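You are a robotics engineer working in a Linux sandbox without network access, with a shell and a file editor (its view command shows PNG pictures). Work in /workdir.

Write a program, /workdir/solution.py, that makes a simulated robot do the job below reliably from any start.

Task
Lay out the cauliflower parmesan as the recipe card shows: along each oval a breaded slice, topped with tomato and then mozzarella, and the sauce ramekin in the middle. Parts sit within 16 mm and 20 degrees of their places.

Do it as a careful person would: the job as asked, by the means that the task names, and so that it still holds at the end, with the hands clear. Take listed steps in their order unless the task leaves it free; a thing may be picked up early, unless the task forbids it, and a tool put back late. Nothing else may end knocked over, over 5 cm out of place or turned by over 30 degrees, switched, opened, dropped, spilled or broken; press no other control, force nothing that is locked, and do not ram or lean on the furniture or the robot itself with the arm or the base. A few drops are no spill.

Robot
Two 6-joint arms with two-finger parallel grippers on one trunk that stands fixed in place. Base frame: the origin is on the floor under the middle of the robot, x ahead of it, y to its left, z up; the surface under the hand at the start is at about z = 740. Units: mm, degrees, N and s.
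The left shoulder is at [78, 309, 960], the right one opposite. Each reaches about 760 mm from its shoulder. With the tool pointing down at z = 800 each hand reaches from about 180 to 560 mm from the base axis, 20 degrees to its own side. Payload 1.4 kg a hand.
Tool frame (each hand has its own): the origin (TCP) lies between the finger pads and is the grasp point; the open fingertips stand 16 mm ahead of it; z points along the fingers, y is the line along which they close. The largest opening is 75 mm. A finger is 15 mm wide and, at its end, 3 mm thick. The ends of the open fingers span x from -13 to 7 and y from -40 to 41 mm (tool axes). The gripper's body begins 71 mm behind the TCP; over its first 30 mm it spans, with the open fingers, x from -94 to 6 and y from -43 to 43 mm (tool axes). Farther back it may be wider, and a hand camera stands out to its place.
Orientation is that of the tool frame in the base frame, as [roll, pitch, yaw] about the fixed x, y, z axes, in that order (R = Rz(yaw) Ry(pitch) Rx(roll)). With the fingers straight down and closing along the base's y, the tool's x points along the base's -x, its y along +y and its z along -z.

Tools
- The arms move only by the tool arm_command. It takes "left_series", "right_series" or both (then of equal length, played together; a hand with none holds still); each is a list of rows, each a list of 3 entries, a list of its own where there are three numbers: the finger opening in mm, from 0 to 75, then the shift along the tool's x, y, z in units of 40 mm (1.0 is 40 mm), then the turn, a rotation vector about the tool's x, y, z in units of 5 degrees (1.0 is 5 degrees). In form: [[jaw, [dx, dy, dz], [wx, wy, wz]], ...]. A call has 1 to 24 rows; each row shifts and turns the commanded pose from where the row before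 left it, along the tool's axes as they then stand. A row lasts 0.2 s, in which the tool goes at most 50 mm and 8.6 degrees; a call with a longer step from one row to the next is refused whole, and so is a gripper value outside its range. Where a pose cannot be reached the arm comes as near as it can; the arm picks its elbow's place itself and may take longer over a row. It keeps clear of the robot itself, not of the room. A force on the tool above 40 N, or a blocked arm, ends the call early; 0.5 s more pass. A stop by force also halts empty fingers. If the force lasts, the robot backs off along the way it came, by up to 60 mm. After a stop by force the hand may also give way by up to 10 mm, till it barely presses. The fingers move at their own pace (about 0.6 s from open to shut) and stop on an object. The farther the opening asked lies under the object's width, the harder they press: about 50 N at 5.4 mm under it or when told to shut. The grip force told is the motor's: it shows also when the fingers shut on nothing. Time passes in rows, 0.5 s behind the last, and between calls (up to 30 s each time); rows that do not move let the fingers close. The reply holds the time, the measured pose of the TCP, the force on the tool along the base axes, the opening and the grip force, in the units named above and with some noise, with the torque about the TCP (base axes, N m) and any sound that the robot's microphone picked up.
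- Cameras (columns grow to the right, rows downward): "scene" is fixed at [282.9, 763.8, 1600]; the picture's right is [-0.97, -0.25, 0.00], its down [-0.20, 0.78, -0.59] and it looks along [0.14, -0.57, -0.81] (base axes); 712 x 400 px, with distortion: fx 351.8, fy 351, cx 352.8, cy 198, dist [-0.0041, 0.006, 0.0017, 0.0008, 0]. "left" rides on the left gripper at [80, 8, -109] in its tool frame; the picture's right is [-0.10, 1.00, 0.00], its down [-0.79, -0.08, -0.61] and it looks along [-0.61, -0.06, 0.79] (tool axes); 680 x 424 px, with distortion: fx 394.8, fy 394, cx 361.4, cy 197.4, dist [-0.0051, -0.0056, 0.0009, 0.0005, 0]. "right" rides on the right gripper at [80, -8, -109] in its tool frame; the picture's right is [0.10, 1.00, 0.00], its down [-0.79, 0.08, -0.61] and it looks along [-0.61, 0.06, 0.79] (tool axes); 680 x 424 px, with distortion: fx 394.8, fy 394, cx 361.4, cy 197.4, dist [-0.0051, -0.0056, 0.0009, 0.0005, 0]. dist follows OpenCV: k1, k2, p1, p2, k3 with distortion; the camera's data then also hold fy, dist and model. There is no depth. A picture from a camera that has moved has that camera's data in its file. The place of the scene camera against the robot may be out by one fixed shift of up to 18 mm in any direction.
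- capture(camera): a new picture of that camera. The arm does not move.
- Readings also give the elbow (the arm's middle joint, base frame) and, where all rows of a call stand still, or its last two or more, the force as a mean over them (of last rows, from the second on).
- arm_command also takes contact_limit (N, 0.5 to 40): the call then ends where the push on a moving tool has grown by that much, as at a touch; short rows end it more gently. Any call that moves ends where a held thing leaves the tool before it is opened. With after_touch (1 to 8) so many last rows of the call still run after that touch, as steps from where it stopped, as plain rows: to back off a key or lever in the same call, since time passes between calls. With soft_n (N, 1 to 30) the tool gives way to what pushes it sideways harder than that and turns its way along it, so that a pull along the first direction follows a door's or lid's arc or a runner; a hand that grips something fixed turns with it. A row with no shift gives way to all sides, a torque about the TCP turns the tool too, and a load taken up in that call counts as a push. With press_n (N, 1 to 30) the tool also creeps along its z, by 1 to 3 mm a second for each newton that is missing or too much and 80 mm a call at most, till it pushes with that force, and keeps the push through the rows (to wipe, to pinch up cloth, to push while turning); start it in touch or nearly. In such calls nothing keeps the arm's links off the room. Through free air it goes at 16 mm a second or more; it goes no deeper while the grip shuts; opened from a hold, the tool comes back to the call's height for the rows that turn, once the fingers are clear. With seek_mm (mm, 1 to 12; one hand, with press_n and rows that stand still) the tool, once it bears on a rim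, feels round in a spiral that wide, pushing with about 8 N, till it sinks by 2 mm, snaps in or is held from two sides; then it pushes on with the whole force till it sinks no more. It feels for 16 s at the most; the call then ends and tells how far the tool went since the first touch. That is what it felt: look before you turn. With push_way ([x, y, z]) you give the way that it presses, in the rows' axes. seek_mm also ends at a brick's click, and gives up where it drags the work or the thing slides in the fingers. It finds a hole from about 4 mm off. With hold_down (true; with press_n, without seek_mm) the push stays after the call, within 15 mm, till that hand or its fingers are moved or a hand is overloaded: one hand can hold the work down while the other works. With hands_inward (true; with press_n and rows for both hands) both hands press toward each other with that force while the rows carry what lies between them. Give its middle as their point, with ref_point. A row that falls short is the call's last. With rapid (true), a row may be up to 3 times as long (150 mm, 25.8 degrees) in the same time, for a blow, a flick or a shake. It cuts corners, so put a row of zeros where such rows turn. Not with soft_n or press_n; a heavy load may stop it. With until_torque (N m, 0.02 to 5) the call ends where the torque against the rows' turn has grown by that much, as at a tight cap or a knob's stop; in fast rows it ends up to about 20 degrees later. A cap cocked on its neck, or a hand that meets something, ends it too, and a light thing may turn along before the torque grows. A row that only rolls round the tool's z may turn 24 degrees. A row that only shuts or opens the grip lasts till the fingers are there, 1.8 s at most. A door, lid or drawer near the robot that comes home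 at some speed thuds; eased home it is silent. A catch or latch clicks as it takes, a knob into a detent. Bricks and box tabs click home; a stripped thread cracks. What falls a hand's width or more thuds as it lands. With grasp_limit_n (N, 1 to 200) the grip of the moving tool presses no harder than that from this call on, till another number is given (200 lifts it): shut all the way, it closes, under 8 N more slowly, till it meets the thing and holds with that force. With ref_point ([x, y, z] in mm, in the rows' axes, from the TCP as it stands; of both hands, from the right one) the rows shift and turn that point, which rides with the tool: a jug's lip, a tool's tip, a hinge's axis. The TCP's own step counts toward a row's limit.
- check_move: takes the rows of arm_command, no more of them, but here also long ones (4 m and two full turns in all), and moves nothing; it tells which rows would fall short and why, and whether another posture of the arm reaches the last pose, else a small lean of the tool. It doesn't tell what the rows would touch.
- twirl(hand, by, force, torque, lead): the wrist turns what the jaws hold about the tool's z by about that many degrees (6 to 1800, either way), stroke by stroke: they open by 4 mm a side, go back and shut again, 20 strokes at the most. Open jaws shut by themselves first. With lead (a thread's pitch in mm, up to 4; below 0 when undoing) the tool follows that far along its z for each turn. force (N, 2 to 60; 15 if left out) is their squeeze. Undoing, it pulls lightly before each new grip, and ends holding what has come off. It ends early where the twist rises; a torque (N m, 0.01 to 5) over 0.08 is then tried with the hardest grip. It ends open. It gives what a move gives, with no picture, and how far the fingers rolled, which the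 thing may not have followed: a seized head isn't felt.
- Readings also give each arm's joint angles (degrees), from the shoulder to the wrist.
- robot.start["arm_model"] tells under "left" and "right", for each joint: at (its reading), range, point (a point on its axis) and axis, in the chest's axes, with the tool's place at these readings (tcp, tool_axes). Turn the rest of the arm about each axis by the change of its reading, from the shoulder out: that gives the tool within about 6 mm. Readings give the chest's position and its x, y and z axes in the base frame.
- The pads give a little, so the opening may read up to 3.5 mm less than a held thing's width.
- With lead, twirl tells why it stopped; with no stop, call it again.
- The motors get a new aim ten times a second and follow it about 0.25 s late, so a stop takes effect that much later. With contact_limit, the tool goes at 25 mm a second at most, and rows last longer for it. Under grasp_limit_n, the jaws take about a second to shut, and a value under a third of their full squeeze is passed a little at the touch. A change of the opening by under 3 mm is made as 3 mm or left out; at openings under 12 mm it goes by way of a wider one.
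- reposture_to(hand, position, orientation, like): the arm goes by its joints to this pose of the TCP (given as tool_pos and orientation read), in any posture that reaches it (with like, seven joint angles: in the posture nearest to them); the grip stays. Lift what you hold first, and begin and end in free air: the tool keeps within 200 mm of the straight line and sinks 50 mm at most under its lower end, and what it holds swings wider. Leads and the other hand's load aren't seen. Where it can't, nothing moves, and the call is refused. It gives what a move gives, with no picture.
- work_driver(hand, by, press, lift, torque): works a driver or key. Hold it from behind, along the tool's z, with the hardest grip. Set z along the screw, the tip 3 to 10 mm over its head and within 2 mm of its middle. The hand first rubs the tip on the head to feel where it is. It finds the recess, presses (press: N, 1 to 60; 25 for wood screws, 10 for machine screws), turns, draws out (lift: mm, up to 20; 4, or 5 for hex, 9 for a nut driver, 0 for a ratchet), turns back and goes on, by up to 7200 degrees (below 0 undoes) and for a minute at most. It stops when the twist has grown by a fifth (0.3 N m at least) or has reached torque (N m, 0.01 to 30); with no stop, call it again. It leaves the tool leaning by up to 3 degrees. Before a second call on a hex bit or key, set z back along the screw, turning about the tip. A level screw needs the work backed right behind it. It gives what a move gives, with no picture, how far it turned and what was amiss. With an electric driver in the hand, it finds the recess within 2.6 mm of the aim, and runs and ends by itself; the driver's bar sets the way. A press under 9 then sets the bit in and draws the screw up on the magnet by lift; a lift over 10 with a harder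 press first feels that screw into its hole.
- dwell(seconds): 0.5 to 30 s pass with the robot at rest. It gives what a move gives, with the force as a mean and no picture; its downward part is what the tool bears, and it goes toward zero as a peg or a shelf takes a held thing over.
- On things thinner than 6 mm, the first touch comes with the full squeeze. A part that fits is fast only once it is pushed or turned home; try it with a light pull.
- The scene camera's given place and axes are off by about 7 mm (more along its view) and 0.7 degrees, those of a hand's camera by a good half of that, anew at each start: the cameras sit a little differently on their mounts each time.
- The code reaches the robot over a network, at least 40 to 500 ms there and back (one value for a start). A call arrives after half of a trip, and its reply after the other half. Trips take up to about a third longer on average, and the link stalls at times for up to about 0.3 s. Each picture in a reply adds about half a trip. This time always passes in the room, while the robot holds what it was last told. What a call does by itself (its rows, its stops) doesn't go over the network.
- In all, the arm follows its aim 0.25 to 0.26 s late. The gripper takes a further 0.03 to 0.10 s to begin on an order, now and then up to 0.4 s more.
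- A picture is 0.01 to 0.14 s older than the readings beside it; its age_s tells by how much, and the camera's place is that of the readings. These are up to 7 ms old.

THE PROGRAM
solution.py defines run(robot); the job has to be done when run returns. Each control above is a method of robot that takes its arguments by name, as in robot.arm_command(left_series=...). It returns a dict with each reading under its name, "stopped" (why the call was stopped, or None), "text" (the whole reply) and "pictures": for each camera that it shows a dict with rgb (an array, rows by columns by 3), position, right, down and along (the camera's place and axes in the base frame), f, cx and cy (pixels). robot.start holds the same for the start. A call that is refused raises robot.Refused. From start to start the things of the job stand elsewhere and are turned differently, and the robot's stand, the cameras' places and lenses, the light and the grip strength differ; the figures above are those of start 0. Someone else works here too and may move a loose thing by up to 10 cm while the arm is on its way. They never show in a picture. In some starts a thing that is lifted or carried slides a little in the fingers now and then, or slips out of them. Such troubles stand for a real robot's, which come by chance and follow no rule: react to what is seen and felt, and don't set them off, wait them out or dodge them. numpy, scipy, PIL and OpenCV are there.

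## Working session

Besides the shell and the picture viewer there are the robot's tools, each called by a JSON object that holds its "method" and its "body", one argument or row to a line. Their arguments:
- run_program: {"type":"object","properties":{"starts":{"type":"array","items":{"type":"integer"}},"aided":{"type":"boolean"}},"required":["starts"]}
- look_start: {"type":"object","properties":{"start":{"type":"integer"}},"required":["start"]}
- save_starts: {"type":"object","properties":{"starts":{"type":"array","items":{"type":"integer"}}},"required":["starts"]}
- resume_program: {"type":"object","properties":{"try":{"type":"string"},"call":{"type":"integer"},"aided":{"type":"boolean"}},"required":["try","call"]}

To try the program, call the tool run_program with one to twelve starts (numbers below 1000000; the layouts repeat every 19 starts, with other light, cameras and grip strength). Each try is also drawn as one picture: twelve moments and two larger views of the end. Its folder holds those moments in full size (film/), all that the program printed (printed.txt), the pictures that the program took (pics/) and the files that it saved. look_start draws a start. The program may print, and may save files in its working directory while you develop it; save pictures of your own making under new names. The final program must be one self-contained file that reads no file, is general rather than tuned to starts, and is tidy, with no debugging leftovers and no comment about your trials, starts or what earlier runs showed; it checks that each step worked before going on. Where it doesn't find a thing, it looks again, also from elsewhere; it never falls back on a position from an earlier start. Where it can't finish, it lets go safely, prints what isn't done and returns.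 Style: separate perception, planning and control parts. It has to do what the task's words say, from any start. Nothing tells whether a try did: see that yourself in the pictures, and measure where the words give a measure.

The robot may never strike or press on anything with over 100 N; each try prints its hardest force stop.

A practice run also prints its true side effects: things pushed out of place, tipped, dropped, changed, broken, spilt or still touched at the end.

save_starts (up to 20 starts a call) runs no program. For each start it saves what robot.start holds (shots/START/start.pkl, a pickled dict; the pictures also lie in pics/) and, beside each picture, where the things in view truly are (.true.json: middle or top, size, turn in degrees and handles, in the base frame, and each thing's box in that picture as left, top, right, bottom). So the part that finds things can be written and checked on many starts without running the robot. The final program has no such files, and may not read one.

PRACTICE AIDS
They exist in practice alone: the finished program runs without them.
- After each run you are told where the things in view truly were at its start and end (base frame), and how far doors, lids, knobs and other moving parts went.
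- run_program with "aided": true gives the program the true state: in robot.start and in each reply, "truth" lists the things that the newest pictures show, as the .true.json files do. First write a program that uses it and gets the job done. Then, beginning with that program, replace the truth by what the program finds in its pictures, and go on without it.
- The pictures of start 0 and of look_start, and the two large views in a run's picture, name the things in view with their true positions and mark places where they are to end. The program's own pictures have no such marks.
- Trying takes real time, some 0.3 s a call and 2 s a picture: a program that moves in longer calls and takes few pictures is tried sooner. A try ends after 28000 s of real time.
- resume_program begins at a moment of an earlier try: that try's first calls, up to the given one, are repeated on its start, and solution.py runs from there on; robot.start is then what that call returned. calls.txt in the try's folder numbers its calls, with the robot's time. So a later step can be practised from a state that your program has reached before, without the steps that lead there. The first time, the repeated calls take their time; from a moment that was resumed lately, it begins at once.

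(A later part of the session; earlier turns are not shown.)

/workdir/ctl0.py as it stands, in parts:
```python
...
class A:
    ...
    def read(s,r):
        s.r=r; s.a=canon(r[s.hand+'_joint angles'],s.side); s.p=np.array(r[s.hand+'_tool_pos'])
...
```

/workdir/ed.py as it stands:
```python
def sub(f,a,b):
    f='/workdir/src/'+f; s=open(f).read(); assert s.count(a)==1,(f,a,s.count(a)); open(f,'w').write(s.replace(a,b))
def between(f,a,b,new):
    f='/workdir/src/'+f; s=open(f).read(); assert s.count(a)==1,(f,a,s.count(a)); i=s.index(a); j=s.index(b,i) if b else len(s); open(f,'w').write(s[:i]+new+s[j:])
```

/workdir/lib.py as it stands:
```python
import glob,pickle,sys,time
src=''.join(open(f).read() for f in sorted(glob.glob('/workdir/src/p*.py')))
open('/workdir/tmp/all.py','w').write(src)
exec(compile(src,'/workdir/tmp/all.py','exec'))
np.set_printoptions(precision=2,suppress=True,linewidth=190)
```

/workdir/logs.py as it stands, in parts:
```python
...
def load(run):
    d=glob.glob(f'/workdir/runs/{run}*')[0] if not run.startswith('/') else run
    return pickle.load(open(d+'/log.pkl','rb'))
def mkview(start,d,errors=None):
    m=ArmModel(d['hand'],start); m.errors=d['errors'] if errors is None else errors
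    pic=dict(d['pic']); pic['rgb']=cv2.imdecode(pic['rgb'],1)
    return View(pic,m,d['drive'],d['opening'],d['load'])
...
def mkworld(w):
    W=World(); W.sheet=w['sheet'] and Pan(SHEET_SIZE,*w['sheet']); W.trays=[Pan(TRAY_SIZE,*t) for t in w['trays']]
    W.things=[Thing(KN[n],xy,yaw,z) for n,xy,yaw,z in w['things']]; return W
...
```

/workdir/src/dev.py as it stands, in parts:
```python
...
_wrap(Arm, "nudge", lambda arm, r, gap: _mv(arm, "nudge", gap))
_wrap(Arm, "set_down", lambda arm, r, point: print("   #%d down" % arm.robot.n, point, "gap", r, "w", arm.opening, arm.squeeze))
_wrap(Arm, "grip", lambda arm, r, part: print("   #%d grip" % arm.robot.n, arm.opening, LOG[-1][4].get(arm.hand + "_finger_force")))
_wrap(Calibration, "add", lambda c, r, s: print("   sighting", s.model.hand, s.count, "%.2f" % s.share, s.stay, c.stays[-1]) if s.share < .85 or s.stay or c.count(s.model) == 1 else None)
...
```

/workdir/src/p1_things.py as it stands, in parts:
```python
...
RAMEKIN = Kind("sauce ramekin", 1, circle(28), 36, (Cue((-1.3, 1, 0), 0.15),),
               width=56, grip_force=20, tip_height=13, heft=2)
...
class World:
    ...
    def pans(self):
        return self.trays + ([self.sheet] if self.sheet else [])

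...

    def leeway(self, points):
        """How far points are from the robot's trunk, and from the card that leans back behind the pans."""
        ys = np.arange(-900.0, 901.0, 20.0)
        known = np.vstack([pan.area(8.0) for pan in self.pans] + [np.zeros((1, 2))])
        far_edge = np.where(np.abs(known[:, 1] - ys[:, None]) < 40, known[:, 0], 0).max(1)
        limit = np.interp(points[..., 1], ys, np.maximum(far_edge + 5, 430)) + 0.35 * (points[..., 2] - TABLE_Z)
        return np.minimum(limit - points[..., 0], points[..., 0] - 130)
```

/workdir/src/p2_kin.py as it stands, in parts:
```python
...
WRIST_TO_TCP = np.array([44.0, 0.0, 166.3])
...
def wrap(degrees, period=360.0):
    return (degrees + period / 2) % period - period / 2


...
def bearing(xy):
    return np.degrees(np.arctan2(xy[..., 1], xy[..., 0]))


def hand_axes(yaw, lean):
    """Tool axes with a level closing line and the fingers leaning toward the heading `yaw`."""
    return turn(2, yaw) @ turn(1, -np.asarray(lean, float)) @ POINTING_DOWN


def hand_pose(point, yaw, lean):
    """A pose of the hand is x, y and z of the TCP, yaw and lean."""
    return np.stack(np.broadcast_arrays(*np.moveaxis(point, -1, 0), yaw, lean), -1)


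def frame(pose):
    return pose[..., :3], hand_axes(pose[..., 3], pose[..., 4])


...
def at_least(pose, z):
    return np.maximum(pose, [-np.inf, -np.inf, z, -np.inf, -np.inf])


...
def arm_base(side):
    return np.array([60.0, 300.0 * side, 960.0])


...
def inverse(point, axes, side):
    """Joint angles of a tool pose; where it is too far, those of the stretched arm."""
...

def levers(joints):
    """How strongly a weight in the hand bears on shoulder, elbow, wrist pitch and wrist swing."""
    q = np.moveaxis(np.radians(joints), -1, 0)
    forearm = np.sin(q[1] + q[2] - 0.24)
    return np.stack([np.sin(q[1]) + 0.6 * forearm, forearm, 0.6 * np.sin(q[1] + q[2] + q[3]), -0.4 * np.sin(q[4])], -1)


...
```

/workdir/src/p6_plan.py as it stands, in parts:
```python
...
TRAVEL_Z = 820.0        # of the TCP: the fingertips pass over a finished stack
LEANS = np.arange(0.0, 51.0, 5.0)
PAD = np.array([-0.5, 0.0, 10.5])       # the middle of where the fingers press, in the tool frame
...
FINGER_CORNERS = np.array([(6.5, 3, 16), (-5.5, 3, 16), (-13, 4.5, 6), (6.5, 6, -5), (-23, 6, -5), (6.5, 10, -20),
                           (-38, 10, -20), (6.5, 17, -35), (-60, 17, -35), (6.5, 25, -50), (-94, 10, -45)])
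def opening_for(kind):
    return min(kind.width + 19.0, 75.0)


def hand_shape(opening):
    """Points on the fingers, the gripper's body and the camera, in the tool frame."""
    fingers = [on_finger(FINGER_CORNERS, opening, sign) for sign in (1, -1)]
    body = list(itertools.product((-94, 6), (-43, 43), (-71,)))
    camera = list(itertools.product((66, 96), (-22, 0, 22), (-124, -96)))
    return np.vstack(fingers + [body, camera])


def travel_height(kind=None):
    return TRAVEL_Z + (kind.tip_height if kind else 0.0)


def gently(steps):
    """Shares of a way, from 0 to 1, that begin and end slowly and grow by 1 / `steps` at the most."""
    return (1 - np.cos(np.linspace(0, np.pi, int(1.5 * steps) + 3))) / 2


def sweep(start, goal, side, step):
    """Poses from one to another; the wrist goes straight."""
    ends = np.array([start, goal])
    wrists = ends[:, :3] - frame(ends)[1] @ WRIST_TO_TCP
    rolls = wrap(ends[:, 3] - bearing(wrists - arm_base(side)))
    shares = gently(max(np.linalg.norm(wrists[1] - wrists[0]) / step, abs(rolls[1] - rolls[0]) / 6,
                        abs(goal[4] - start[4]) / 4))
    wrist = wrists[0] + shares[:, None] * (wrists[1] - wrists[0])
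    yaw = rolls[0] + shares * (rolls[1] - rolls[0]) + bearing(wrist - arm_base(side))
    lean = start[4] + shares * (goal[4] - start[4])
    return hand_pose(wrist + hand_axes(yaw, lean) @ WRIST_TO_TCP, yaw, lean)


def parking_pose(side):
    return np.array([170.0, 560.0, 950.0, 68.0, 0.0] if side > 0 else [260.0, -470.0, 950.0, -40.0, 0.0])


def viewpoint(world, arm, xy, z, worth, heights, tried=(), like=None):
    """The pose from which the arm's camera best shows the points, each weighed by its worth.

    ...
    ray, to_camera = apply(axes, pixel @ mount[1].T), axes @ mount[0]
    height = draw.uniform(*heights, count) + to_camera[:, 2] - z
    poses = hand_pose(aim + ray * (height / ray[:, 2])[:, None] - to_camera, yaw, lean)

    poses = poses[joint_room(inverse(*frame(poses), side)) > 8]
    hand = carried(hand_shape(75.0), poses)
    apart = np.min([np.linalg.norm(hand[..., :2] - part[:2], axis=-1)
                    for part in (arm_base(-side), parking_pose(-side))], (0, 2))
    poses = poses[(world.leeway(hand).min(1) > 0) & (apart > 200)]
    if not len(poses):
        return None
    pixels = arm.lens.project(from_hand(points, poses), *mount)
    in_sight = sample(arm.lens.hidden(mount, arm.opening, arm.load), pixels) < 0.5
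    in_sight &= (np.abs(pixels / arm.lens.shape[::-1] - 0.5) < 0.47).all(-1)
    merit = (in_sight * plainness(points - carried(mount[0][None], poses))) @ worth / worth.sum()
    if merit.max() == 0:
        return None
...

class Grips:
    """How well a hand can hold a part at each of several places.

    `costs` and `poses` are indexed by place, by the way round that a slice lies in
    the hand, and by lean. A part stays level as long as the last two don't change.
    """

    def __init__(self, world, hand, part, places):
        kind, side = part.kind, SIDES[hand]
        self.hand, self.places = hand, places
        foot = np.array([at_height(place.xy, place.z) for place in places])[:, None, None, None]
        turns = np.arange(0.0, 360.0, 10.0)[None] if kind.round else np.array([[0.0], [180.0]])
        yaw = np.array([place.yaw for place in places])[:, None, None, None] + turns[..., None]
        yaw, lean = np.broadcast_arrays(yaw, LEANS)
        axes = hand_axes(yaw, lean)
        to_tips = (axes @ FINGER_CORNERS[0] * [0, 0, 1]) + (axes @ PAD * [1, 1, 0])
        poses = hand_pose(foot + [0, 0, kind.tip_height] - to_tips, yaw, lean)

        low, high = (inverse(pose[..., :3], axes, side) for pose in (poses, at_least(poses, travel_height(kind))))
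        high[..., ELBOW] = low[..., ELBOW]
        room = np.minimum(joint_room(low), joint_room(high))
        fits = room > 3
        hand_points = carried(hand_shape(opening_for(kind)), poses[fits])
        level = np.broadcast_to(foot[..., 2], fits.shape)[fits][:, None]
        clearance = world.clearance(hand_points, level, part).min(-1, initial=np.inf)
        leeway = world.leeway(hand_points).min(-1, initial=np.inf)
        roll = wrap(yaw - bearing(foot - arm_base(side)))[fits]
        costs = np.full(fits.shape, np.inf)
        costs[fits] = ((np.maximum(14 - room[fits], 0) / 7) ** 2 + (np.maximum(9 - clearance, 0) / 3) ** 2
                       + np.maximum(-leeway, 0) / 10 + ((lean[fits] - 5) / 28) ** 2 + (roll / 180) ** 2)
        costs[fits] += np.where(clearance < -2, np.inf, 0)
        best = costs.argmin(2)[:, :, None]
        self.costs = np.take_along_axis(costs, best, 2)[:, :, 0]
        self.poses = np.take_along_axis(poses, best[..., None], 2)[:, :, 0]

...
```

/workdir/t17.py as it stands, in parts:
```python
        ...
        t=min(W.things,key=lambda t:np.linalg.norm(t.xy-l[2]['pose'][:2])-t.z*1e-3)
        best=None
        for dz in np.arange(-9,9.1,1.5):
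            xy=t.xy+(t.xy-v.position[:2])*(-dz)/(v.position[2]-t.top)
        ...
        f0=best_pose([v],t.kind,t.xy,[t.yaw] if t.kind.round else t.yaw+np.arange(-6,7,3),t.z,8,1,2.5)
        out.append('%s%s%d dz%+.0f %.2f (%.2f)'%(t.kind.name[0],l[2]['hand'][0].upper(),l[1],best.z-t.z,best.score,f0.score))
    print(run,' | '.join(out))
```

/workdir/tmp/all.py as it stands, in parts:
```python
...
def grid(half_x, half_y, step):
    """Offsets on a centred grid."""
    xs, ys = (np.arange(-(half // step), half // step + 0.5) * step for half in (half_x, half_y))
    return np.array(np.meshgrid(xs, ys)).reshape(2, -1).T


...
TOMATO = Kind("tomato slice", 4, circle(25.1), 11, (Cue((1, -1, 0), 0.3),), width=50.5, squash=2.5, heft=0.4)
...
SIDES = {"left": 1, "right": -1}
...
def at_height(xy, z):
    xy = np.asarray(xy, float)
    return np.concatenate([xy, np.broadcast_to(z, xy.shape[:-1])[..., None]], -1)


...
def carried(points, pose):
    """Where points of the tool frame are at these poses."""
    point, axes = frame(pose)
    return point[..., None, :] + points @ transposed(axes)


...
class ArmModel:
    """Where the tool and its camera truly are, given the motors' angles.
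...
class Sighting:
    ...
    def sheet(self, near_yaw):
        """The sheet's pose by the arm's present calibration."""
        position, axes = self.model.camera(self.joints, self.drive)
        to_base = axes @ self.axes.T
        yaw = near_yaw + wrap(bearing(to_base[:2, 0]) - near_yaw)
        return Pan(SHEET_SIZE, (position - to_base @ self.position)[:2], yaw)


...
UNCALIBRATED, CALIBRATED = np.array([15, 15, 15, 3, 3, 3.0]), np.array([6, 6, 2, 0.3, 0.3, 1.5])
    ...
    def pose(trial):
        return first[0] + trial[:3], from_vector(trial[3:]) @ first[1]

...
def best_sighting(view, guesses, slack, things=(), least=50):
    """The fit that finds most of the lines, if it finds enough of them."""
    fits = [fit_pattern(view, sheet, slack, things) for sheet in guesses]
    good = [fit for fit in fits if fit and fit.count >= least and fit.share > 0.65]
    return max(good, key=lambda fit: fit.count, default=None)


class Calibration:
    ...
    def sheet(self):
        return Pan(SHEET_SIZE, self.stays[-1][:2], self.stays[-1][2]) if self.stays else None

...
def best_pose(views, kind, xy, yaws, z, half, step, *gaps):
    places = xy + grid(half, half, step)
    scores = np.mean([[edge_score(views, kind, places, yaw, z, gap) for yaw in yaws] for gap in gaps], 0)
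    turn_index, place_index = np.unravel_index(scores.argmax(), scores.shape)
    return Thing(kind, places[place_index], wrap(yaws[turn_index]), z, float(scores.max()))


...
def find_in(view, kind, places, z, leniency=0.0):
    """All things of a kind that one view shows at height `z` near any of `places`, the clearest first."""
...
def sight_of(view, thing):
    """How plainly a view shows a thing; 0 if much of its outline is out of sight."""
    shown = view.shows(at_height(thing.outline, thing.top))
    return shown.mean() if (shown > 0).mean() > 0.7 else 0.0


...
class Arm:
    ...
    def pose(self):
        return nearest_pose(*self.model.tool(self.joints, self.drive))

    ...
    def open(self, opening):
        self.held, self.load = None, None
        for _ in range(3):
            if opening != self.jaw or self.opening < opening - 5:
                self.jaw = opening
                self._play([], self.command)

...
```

View /workdir/tmp/a.png

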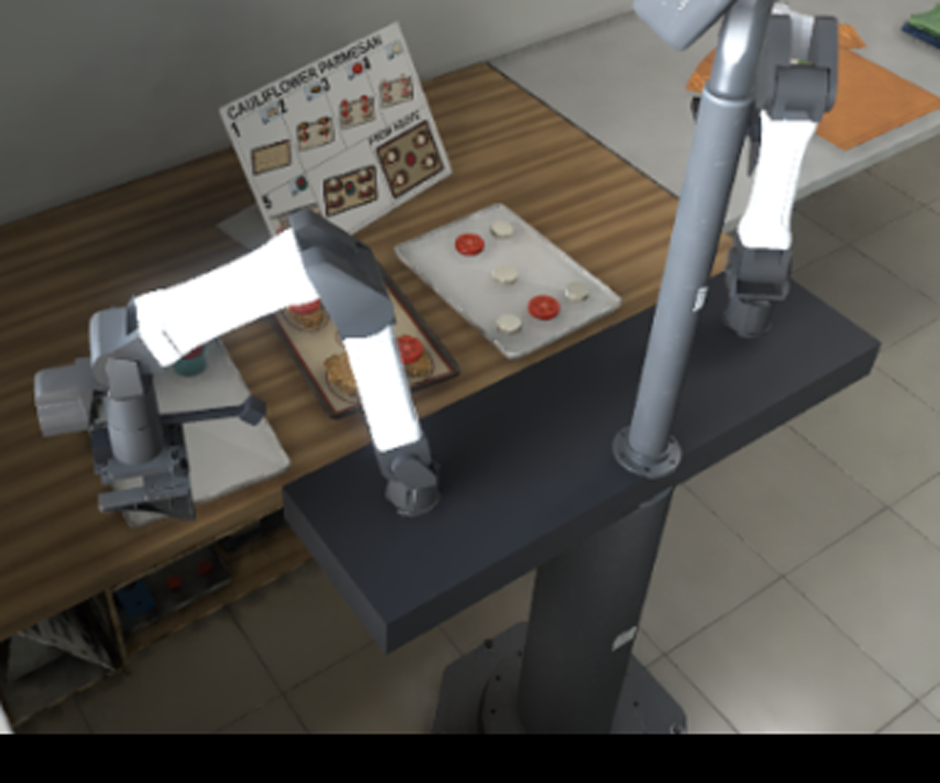

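```bash
cd /workdir && cat > t27.py <<'E'
from lib import *
from scipy.optimize import differential_evolution
P=pickle.load(open('tmp/P.pkl','rb'))
side=np.array([p[0] for p in P]); poses=np.array([p[1] for p in P]); hit=np.array([p[2] for p in P])>0
keep=(poses[:,0]<325); poses,hit,side=poses[keep],hit[keep],side[keep]
pts=np.vstack([list(itertools.product((-94,6),(-43,43),(-45,-71,-100))),list(itertools.product((66,96),(-22,22),(-124,-96)))]).astype(float)
H=carried(pts,poses); H[...,1]=abs(H[...,1]); rad=np.hypot(H[...,0]-60,H[...,1]-300)
def clear(v):
    X,Y,Z,Z0,R,ZT=v
    return np.minimum(np.max([H[...,0]-X,H[...,1]-Y,H[...,2]-Z,Z0-H[...,2]],0),np.maximum(rad-R,H[...,2]-ZT)).min(1)
def loss(v):
    c=clear(v); return 20*np.mean(np.clip(c[hit],0,40))+hit.size/hit.sum()*np.mean(np.clip(-c[~hit],0,40))
f=differential_evolution(loss,[(120,230),(400,500),(830,920),(700,860),(40,140),(960,1100)],seed=0,maxiter=50,popsize=10)
print(f.x.round(),f.fun); c=clear(f.x); print(np.percentile(c[hit],[0,10,50,90,97,100]),np.percentile(c[~hit],[0,1,3,10,20]))
for i in np.argsort(-c*hit)[:5]: print(poses[i].round(),c[i].round())
for p in ([243.7,206.8,763,-27+24.3-18.5+3,5],[176,383,920,35,0],[210,345,903,16,0],[170,560,950,68,0],[260,470,950,40,0]):
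    H=carried(pts,np.array([p],float)); rad=np.hypot(H[...,0]-60,H[...,1]-300); print(p,clear(f.x))
E
time python t27.py
```

```text
[ 191.  470.  875.  844.   84. 1006.] 22.81021405847612
[-41.26 -15.    -6.75   0.     0.    15.7 ] [-31.51 -13.19 -11.51  -0.37   8.14]
[ 193.    0.  830. -166.   25.] 16.0
[182.  50. 830. 171.  25.] 9.0
[ 193.  100.  830. -156.   25.] 7.0
[ 193. -100.  830.  156.   25.] 7.0
[171. 500. 790. -39.  25.] 5.0
[243.7, 206.8, 763, -18.2, 5] [-8.39]
[176, 383, 920, 35, 0] [9.57]
[210, 345, 903, 16, 0] [-7.43]
[170, 560, 950, 68, 0] [102.78]
[260, 470, 950, 40, 0] [83.41]
real	0m3.416s
user	0m4.331s
sys	0m0.097s
```

```bash
cd /workdir && python - <<'E'
from ed import *
between('p1_things.py','''    def leeway(self, points):''','''        ys =''','''    def leeway(self, points):
        """How far points are from the card, which leans back behind the pans."""
''')
sub('p1_things.py','''        return np.minimum(limit - points[..., 0], points[..., 0] - 130)''','''        return limit - points[..., 0]''')
sub('p2_kin.py','''def levers(joints):''','''def body_room(points):
    """How far points are from the robot's mast, its shoulder plate and the posts that the arms stand on."""
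    x, y, z = points[..., 0], np.abs(points[..., 1]), points[..., 2]
    mast = np.hypot(x, y) - 110
    plate = np.max([x - 195, y - 470, z - 878, 815 - z], 0)
    post = np.maximum(np.hypot(x - 60, y - 300) - 98, z - 1050)
    return np.min([mast, plate, post], 0)


def levers(joints):''')
sub('p6_plan.py','(-43, 43), (-71,)))','(-43, 43), (-71, -100)))')
between('p6_plan.py','def sweep(','def parking_pose','''def sweep(start, goal, side, step):
    """Poses from one to another; the wrist goes straight, or in a bow that keeps the hand off the robot."""
    ends = np.array([start, goal])
    wrists = ends[:, :3] - frame(ends)[1] @ WRIST_TO_TCP
    rolls = wrap(ends[:, 3] - bearing(wrists - arm_base(side)))
    shares = gently(max(np.linalg.norm(wrists[1] - wrists[0]) / step, abs(rolls[1] - rolls[0]) / 6,
                        abs(goal[4] - start[4]) / 4))
    lean = start[4] + shares * (goal[4] - start[4])
    for bow in np.arange(0.0, 161.0, 20.0):
        wrist = wrists[0] + np.outer(shares, wrists[1] - wrists[0]) + np.outer(np.sin(np.pi * shares), [bow, 0, 0])
        yaw = rolls[0] + shares * (rolls[1] - rolls[0]) + bearing(wrist - arm_base(side))
        poses = hand_pose(wrist + hand_axes(yaw, lean) @ WRIST_TO_TCP, yaw, lean)
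        room = body_room(carried(hand_shape(75.0), poses)).min(-1)
        if room.min() > min(room[0], room[-1], 40) - 6:
            break
    return poses


''')
sub('p6_plan.py','''(world.leeway(hand).min(1) > 0) & (apart > 200)]''','''(world.leeway(hand).min(1) > 0) & (body_room(hand).min(1) > 20) & (apart > 200)]''')
between('p6_plan.py','''        hand_points = carried(hand_shape(opening_for(kind)), poses[fits])''','''        best = costs''','''        shape = hand_shape(opening_for(kind))
        hand_points = carried(shape, poses[fits])
        level = np.broadcast_to(foot[..., 2], fits.shape)[fits][:, None]
        clearance = world.clearance(hand_points, level, part).min(-1)
        leeway = world.leeway(hand_points).min(-1)
        off_body = np.minimum(body_room(hand_points), body_room(carried(shape, over[fits]))).min(-1)
        roll = wrap(yaw - bearing(foot - arm_base(side)))[fits]
        costs = np.full(fits.shape, np.inf)
        costs[fits] = (shortfall(room[fits], 14, 7) + shortfall(clearance, 9, 3) + shortfall(off_body, 10, 5)
                       + np.maximum(-leeway, 0) / 10 + ((lean[fits] - 5) / 28) ** 2 + (roll / 180) ** 2)
        costs[fits] += np.where((clearance < -2) | (off_body < -6), np.inf, 0)
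''')
sub('p6_plan.py','''        low, high = (inverse(pose[..., :3], axes, side) for pose in (poses, at_least(poses, travel_height(kind))))
''','''        over = at_least(poses, travel_height(kind))
        low, high = inverse(poses[..., :3], axes, side), inverse(over[..., :3], axes, side)
''')
sub('p6_plan.py','''class Grips:''','''def shortfall(value, wanted, unit):
    return (np.maximum(wanted - value, 0) / unit) ** 2


class Grips:''')
sub('dev.py','''LOG[-1][4].get(arm.hand + "_finger_force")''','arm.squeeze')
s=open('t17.py').read().replace("        best=None","        if not t.kind.round or t.kind is RAMEKIN: continue\n        best=None").replace("out.append('%s%s%d dz%+.0f %.2f (%.2f)'%(t.kind.name[0],l[2]['hand'][0].upper(),l[1],best.z-t.z,best.score,f0.score))","out.append('%s%s%d %+.1f (%.1f)'%(t.kind.name[0],l[2]['hand'][0].upper(),l[1],best.z-t.z,best.score))").replace("-9,9.1,1.5","-9,12.1,1.5")
open('t17.py','w').write(s)
E
python t7.py 1 10 11 12 15| cut -c1-200; python t17.py 016_start25 016_start26 016_start27 016_start19 015_start5 015_start14 015_start4; for r in 016_start25 016_start26 015_start5; do grep -B3 "do not get down" runs/$r/trace.txt | grep -v Looking; done
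```

```text
1 13 2 4s bL5:0 bL5:0 Failure('no hand can bring a breaded slice to its place') [-80, 93, 0, 0]
10 14 1 6s bL5:0 bL5:0 bL5:1 bL5:0 tR5:0 tL10:0 tL50:5 tR35:5 mR5:0 mR15:1 mR35:4 mL50:6 sL5:0 [0, 0, 0, 0]
11 13 2 1s bL5:0 bL5:0 bL5:0 bL5:0 tR10:0 tL5:0 tR20:1 tL5:0 mR10:0 mL5:0 mR20:1 mL15:0 sL5:0 [0, 0, 0, 0]
12 13 2 1s bL5:0 bL5:0 bL5:0 bL5:0 tR15:0 tR5:0 tL5:0 tL5:0 mR5:0 mL5:0 mR15:0 mL15:0 sL5:0 [0, 0, 0, 0]
15 13 2 12s bL5:0 bL5:0 bL15:2 bL0:9 tR10:0 tR5:0 tL10:0 tL50:15 mR5:0 mR10:0 mL45:9 mL50:10 sL5:0 [0, 0, 0, 0]
016_start25 tL237 +0.0 (0.9) | tR264 -4.5 (0.9) | tL295 +1.5 (1.0) | tR327 -6.0 (0.9) | tL359 +0.0 (0.9) | mL384 +0.0 (1.0) | mR406 -4.5 (0.8) | mL431 +3.0 (0.7) | mL465 +4.5 (0.7) | mL490 +3.0 (0.7) | mL514 +3.0 (0.8)
016_start26 tL253 +1.5 (1.0) | tL276 +1.5 (1.0) | tR312 -3.0 (0.9) | tL356 +3.0 (0.9) | mL385 +1.5 (1.0) | mL409 +4.5 (0.7) | mL445 +1.5 (0.8) | mL484 +4.5 (0.8) | mL510 +4.5 (0.7) | mR542 -4.5 (0.8)
016_start27 tL242 +0.0 (0.9) | tL265 +0.0 (0.9) | tR294 -4.5 (0.9) | tL329 +3.0 (0.8) | mL357 +0.0 (0.7) | mL379 +3.0 (0.7) | mL400 +1.5 (0.8) | mR425 -4.5 (0.8)
016_start19 tR245 -4.5 (0.9) | tL275 +3.0 (0.9) | tL306 +1.5 (0.9) | tR334 -3.0 (0.8) | mL365 +1.5 (0.7) | mR389 -3.0 (0.7) | mR410 -3.0 (0.7) | mL441 +3.0 (0.7) | mL469 +1.5 (0.9)
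015_start5 tL265 +0.0 (1.0) | tL292 +1.5 (1.0) | tR320 -3.0 (1.0) | tR344 -3.0 (0.9) | mL373 +1.5 (1.0) | mL394 +4.5 (0.9) | mR424 +0.0 (1.0) | mL449 +3.0 (0.8) | mL480 +3.0 (0.8)
015_start14 tL220 +0.0 (1.0) | tL245 +3.0 (1.0) | tR271 -3.0 (0.8) | tL301 +4.5 (0.8) | tL331 +0.0 (0.9) | mL358 +1.5 (1.0) | mL378 +4.5 (0.7) | mL400 +3.0 (0.8) | mL422 +6.0 (1.0) | mR442 -1.5 (0.7)
015_start4 tR279 -4.5 (0.9) | tR305 -6.0 (0.9) | tR328 +0.0 (0.9) | tL361 +1.5 (0.9) | mR389 -1.5 (0.7) | mL413 +1.5 (0.9) | mR437 -3.0 (0.8) | mR462 -1.5 (0.7)
   #460 confirm [-1.4  0.4]  views 1
   #465 look [ 3.1 -0.1]
   #466 down [ 383.8 -183.2  762.7] gap [-3.   2.8 -9.6] w 58.9 0.2
   #403 confirm [ 6. -3.]  views 1
   #409 look [0.8 1.5]
   #413 down [ 390.9 -158.2  762.8] gap [-4.1  4.4 -3.1] w 60.2 0.0
--
   #442 confirm [ 9.2 -5.7]  views 2
   #445 look [1.  3.6]
   #449 down [484.9 -78.3 762.7] gap [-4.1  5.  -8.3] w 60.3 0.0
   #446 confirm [ 1.3 -0.7]  views 1
   #449 look [-1. -1.]
   #452 down [ 404.9 -119.   762.6] gap [-4.4  5.1 -1. ] w 59.8 0.1
```

```bash
cd /workdir && python - <<'E'
from ed import *
sub('p6_plan.py','LEANS = np.arange(0.0, 51.0, 5.0)','LEANS = np.arange(-20.0, 51.0, 5.0)')
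sub('p6_plan.py','''        to_tips = (axes @ FINGER_CORNERS[0] * [0, 0, 1]) + (axes @ PAD * [1, 1, 0])
''','''        to_tips = np.minimum(axes @ FINGER_CORNERS[0], axes @ FINGER_CORNERS[1]) * [0, 0, 1] + axes @ PAD * [1, 1, 0]
''')
E
(python t7.py 0 1 2 3 4 5 6 7 8 9 > tmp/p1.txt & python t7.py 10 11 12 13 14 15 16 17 18 > tmp/p2.txt; wait); cat tmp/p1.txt tmp/p2.txt | cut -c1-130
cat > t28.py <<'E'
# collect sightings and tomato fixes with truth, for a pooled model study
from logs import *
from multiprocessing import Pool
def fit3(v,t):
    best=None
    for dz in np.arange(-12,12.1,1.5):
        xy=t.xy+(t.xy-v.position[:2])*(-dz)/(v.position[2]-t.top)
        f=best_pose([v],t.kind,xy,[0],t.z+dz,2,.5,1.,.5)
        if best is None or f.score>best.score: best=f
    return best
def work(run):
    start,L=load(run); S=[];T=[]; TS=None
    for l in L:
        if l[0]!='view' or l[2]['world']['sheet'] is None or l[1]>600: continue
        v=mkview(start,l[2]); W=mkworld(l[2]['world'])
        s=best_sighting(v,[W.sheet],UNCALIBRATED,W.things,least=100)
        if s: S.append((l[2]['hand'],v.joints,v.drive,s.position,s.axes,s.firmness,l[2]['load'] is not None))
        for t in l[2]['truth']:
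            c=np.array(t['centre'])
            if t['name'][:5]=='lined': TS=(c[:2],W.sheet.yaw+wrap(t['yaw']-W.sheet.yaw,180))
            if t['name'][:5]=='tomat' and c[2]==749 and np.linalg.norm(c-v.position)<330:
                F=find_in(v,TOMATO,c[:2]+grid(20,20,4),744.)
                if F and F[0].score>.8 and sight_of(v,F[0])>.3:
                    f=fit3(v,F[0]); T.append((l[2]['hand'],v.joints,v.drive,(at_height(f.xy,f.z+5.5)-v.position)@v.axes,c+[0,0,.5]))
    M={h:(ArmModel(h,start),[l for l in L if l[0]=='view' and l[2]['hand']==h][-1][2]['errors']) for h in SIDES}
    return run,S,T,TS,M
if __name__=='__main__':
    R=Pool(2).map(work,['015_start3','015_start4','015_start5','015_start14']+['016_start%d'%k for k in (19,20,21,25,26,27,28,29)])
    pickle.dump(R,open('tmp/R.pkl','wb')); print([(len(r[1]),len(r[2])) for r in R])
E
time python t28.py
```

```text
0 13 2 1s bL0:0 bL15:0 bL15:1 bL-10:3 tR20:1 tL25:1 tL30:2 tR40:3 mL15:0 mR20:1 mR40:3 mL40:3 sL25:1 [0, 0, 0, 0]
1 13 2 2s bL5:0 bL5:0 bL-20:2 bL-20:2 tL5:0 tR15:0 tR-10:1 tR-20:2 mR15:0 mL15:0 mR-10:2 mR-20:3 sL5:0 [0, 0, 0, 0]
2 13 2 1s bL15:0 bL10:0 bL5:0 bL40:4 tL15:0 tL10:0 tR35:2 tL35:2 mL5:0 mL25:1 mL25:1 mR35:2 sL35:2 [0, 0, 0, 0]
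3 13 2 1s bL5:0 bL5:0 bL5:0 bL10:0 tR10:0 tR5:0 tR25:1 tL35:2 mR5:0 mR10:0 mL20:1 mR25:1 sL10:0 [0, 0, 0, 0]
4 13 2 1s bL5:0 bL5:0 bL-10:1 bL25:1 tR5:0 tR25:1 tR25:1 tL30:2 mR5:0 mL20:1 mR25:1 mR25:2 sL15:0 [0, 0, 0, 0]
5 14 1 7s bL0:0 bL5:0 bL0:1 bL5:5* bL-5:1 tL5:0 tR15:1 tL5:1 tR35:10 mL5:0 mL15:0 mL15:1 mR35:10 sL5:0 [0, 0, 0, 0]
6 13 2 2s bL5:0 bL15:0 bL-10:1 bL5:5* bL15:1 tL20:1 tL10:0 tR20:1 tR35:2 mL5:0 mR20:1 mL25:1 mL30:2 sL20:1 [0, 0, 0, 0]
7 13 2 2s bL5:0 bL20:1 bL5:5* bL5:0 bL5:5* bL15:1 tL15:0 tL10:0 tR30:2 tL35:2 mL5:0 mL25:1 mL25:1 mR30:2 sL25:1 [0, 0, 0, 0]
8 13 2 1s bL5:0 bL5:0 bL15:1 bL5:0 tL10:0 tL5:0 tR30:2 tL30:2 mL5:0 mL15:0 mL20:1 mR30:2 sL20:1 [0, 0, 0, 0]
9 13 2 2s bL10:0 bL10:0 bL-5:1 bL5:5* bL5:0 tL15:0 tR10:0 tL15:0 tR30:2 mL5:0 mR10:0 mL25:1 mR30:2 sL5:0 [0, 0, 0, 0]
10 14 1 6s bL5:0 bL5:0 bL5:1 bL5:0 tR5:0 tL10:0 tR-20:2 tR35:5 mR5:0 mR-20:2 mL10:2 mR35:4 sL5:0 [0, 0, 0, 0]
11 13 2 1s bL5:0 bL5:0 bL5:0 bL5:0 tR10:0 tL5:0 tR20:1 tL5:0 mR10:0 mL5:0 mR20:1 mL15:0 sL5:0 [0, 0, 0, 0]
12 13 2 1s bL5:0 bL5:0 bL5:0 bL5:0 tR15:0 tR5:0 tL5:0 tL5:0 mR5:0 mL5:0 mR15:0 mL15:0 sL5:0 [0, 0, 0, 0]
13 13 2 1s bL5:0 bL-5:1 bL-5:1 bL30:2 tR15:0 tL30:2 tL30:2 tR35:2 mR15:0 mL15:0 mR35:2 mR35:2 sL15:0 [0, 0, 0, 0]
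14 14 1 8s bL5:0 bL5:0 bL5:0 bL10:0 tL10:0 tR35:4 tL35:5 tR45:16 mL5:0 mL20:1 mL35:4 mR45:15 sL10:0 [0, 0, 0, 0]
15 13 2 1s bL5:0 bL5:0 bL15:2 bL-15:3 tR10:0 tL10:0 tR25:1 tR-20:2 mR10:0 mL25:1 mR-20:2 mR-20:4 sL5:0 [0, 0, 0, 0]
16 13 2 3s bL5:0 bL5:0 bL0:1 bL35:3 tR25:1 tL25:1 tL20:1 tR45:4 mL10:0 mR25:1 mL35:2 mL35:2 sL15:0 [0, 0, 0, 0]
17 13 2 1s bL5:0 bL5:0 bL5:0 bL10:0 tR15:0 tR5:0 tR25:1 tL25:2 mR5:0 mR15:0 mL15:0 mR25:1 sL20:1 [0, 0, 0, 0]
18 13 2 1s bL5:0 bL5:0 bL5:0 bL20:1 tR5:0 tR20:1 tL25:1 tL25:1 mR5:0 mL15:0 mR20:1 mR35:2 sL5:0 [0, 0, 0, 0]
[(16, 16), (18, 20), (25, 26), (17, 25), (15, 20), (15, 27), (11, 23), (26, 26), (12, 27), (14, 23), (12, 28), (37, 29)]
real	0m14.826s
user	0m27.462s
sys	0m0.575s
```

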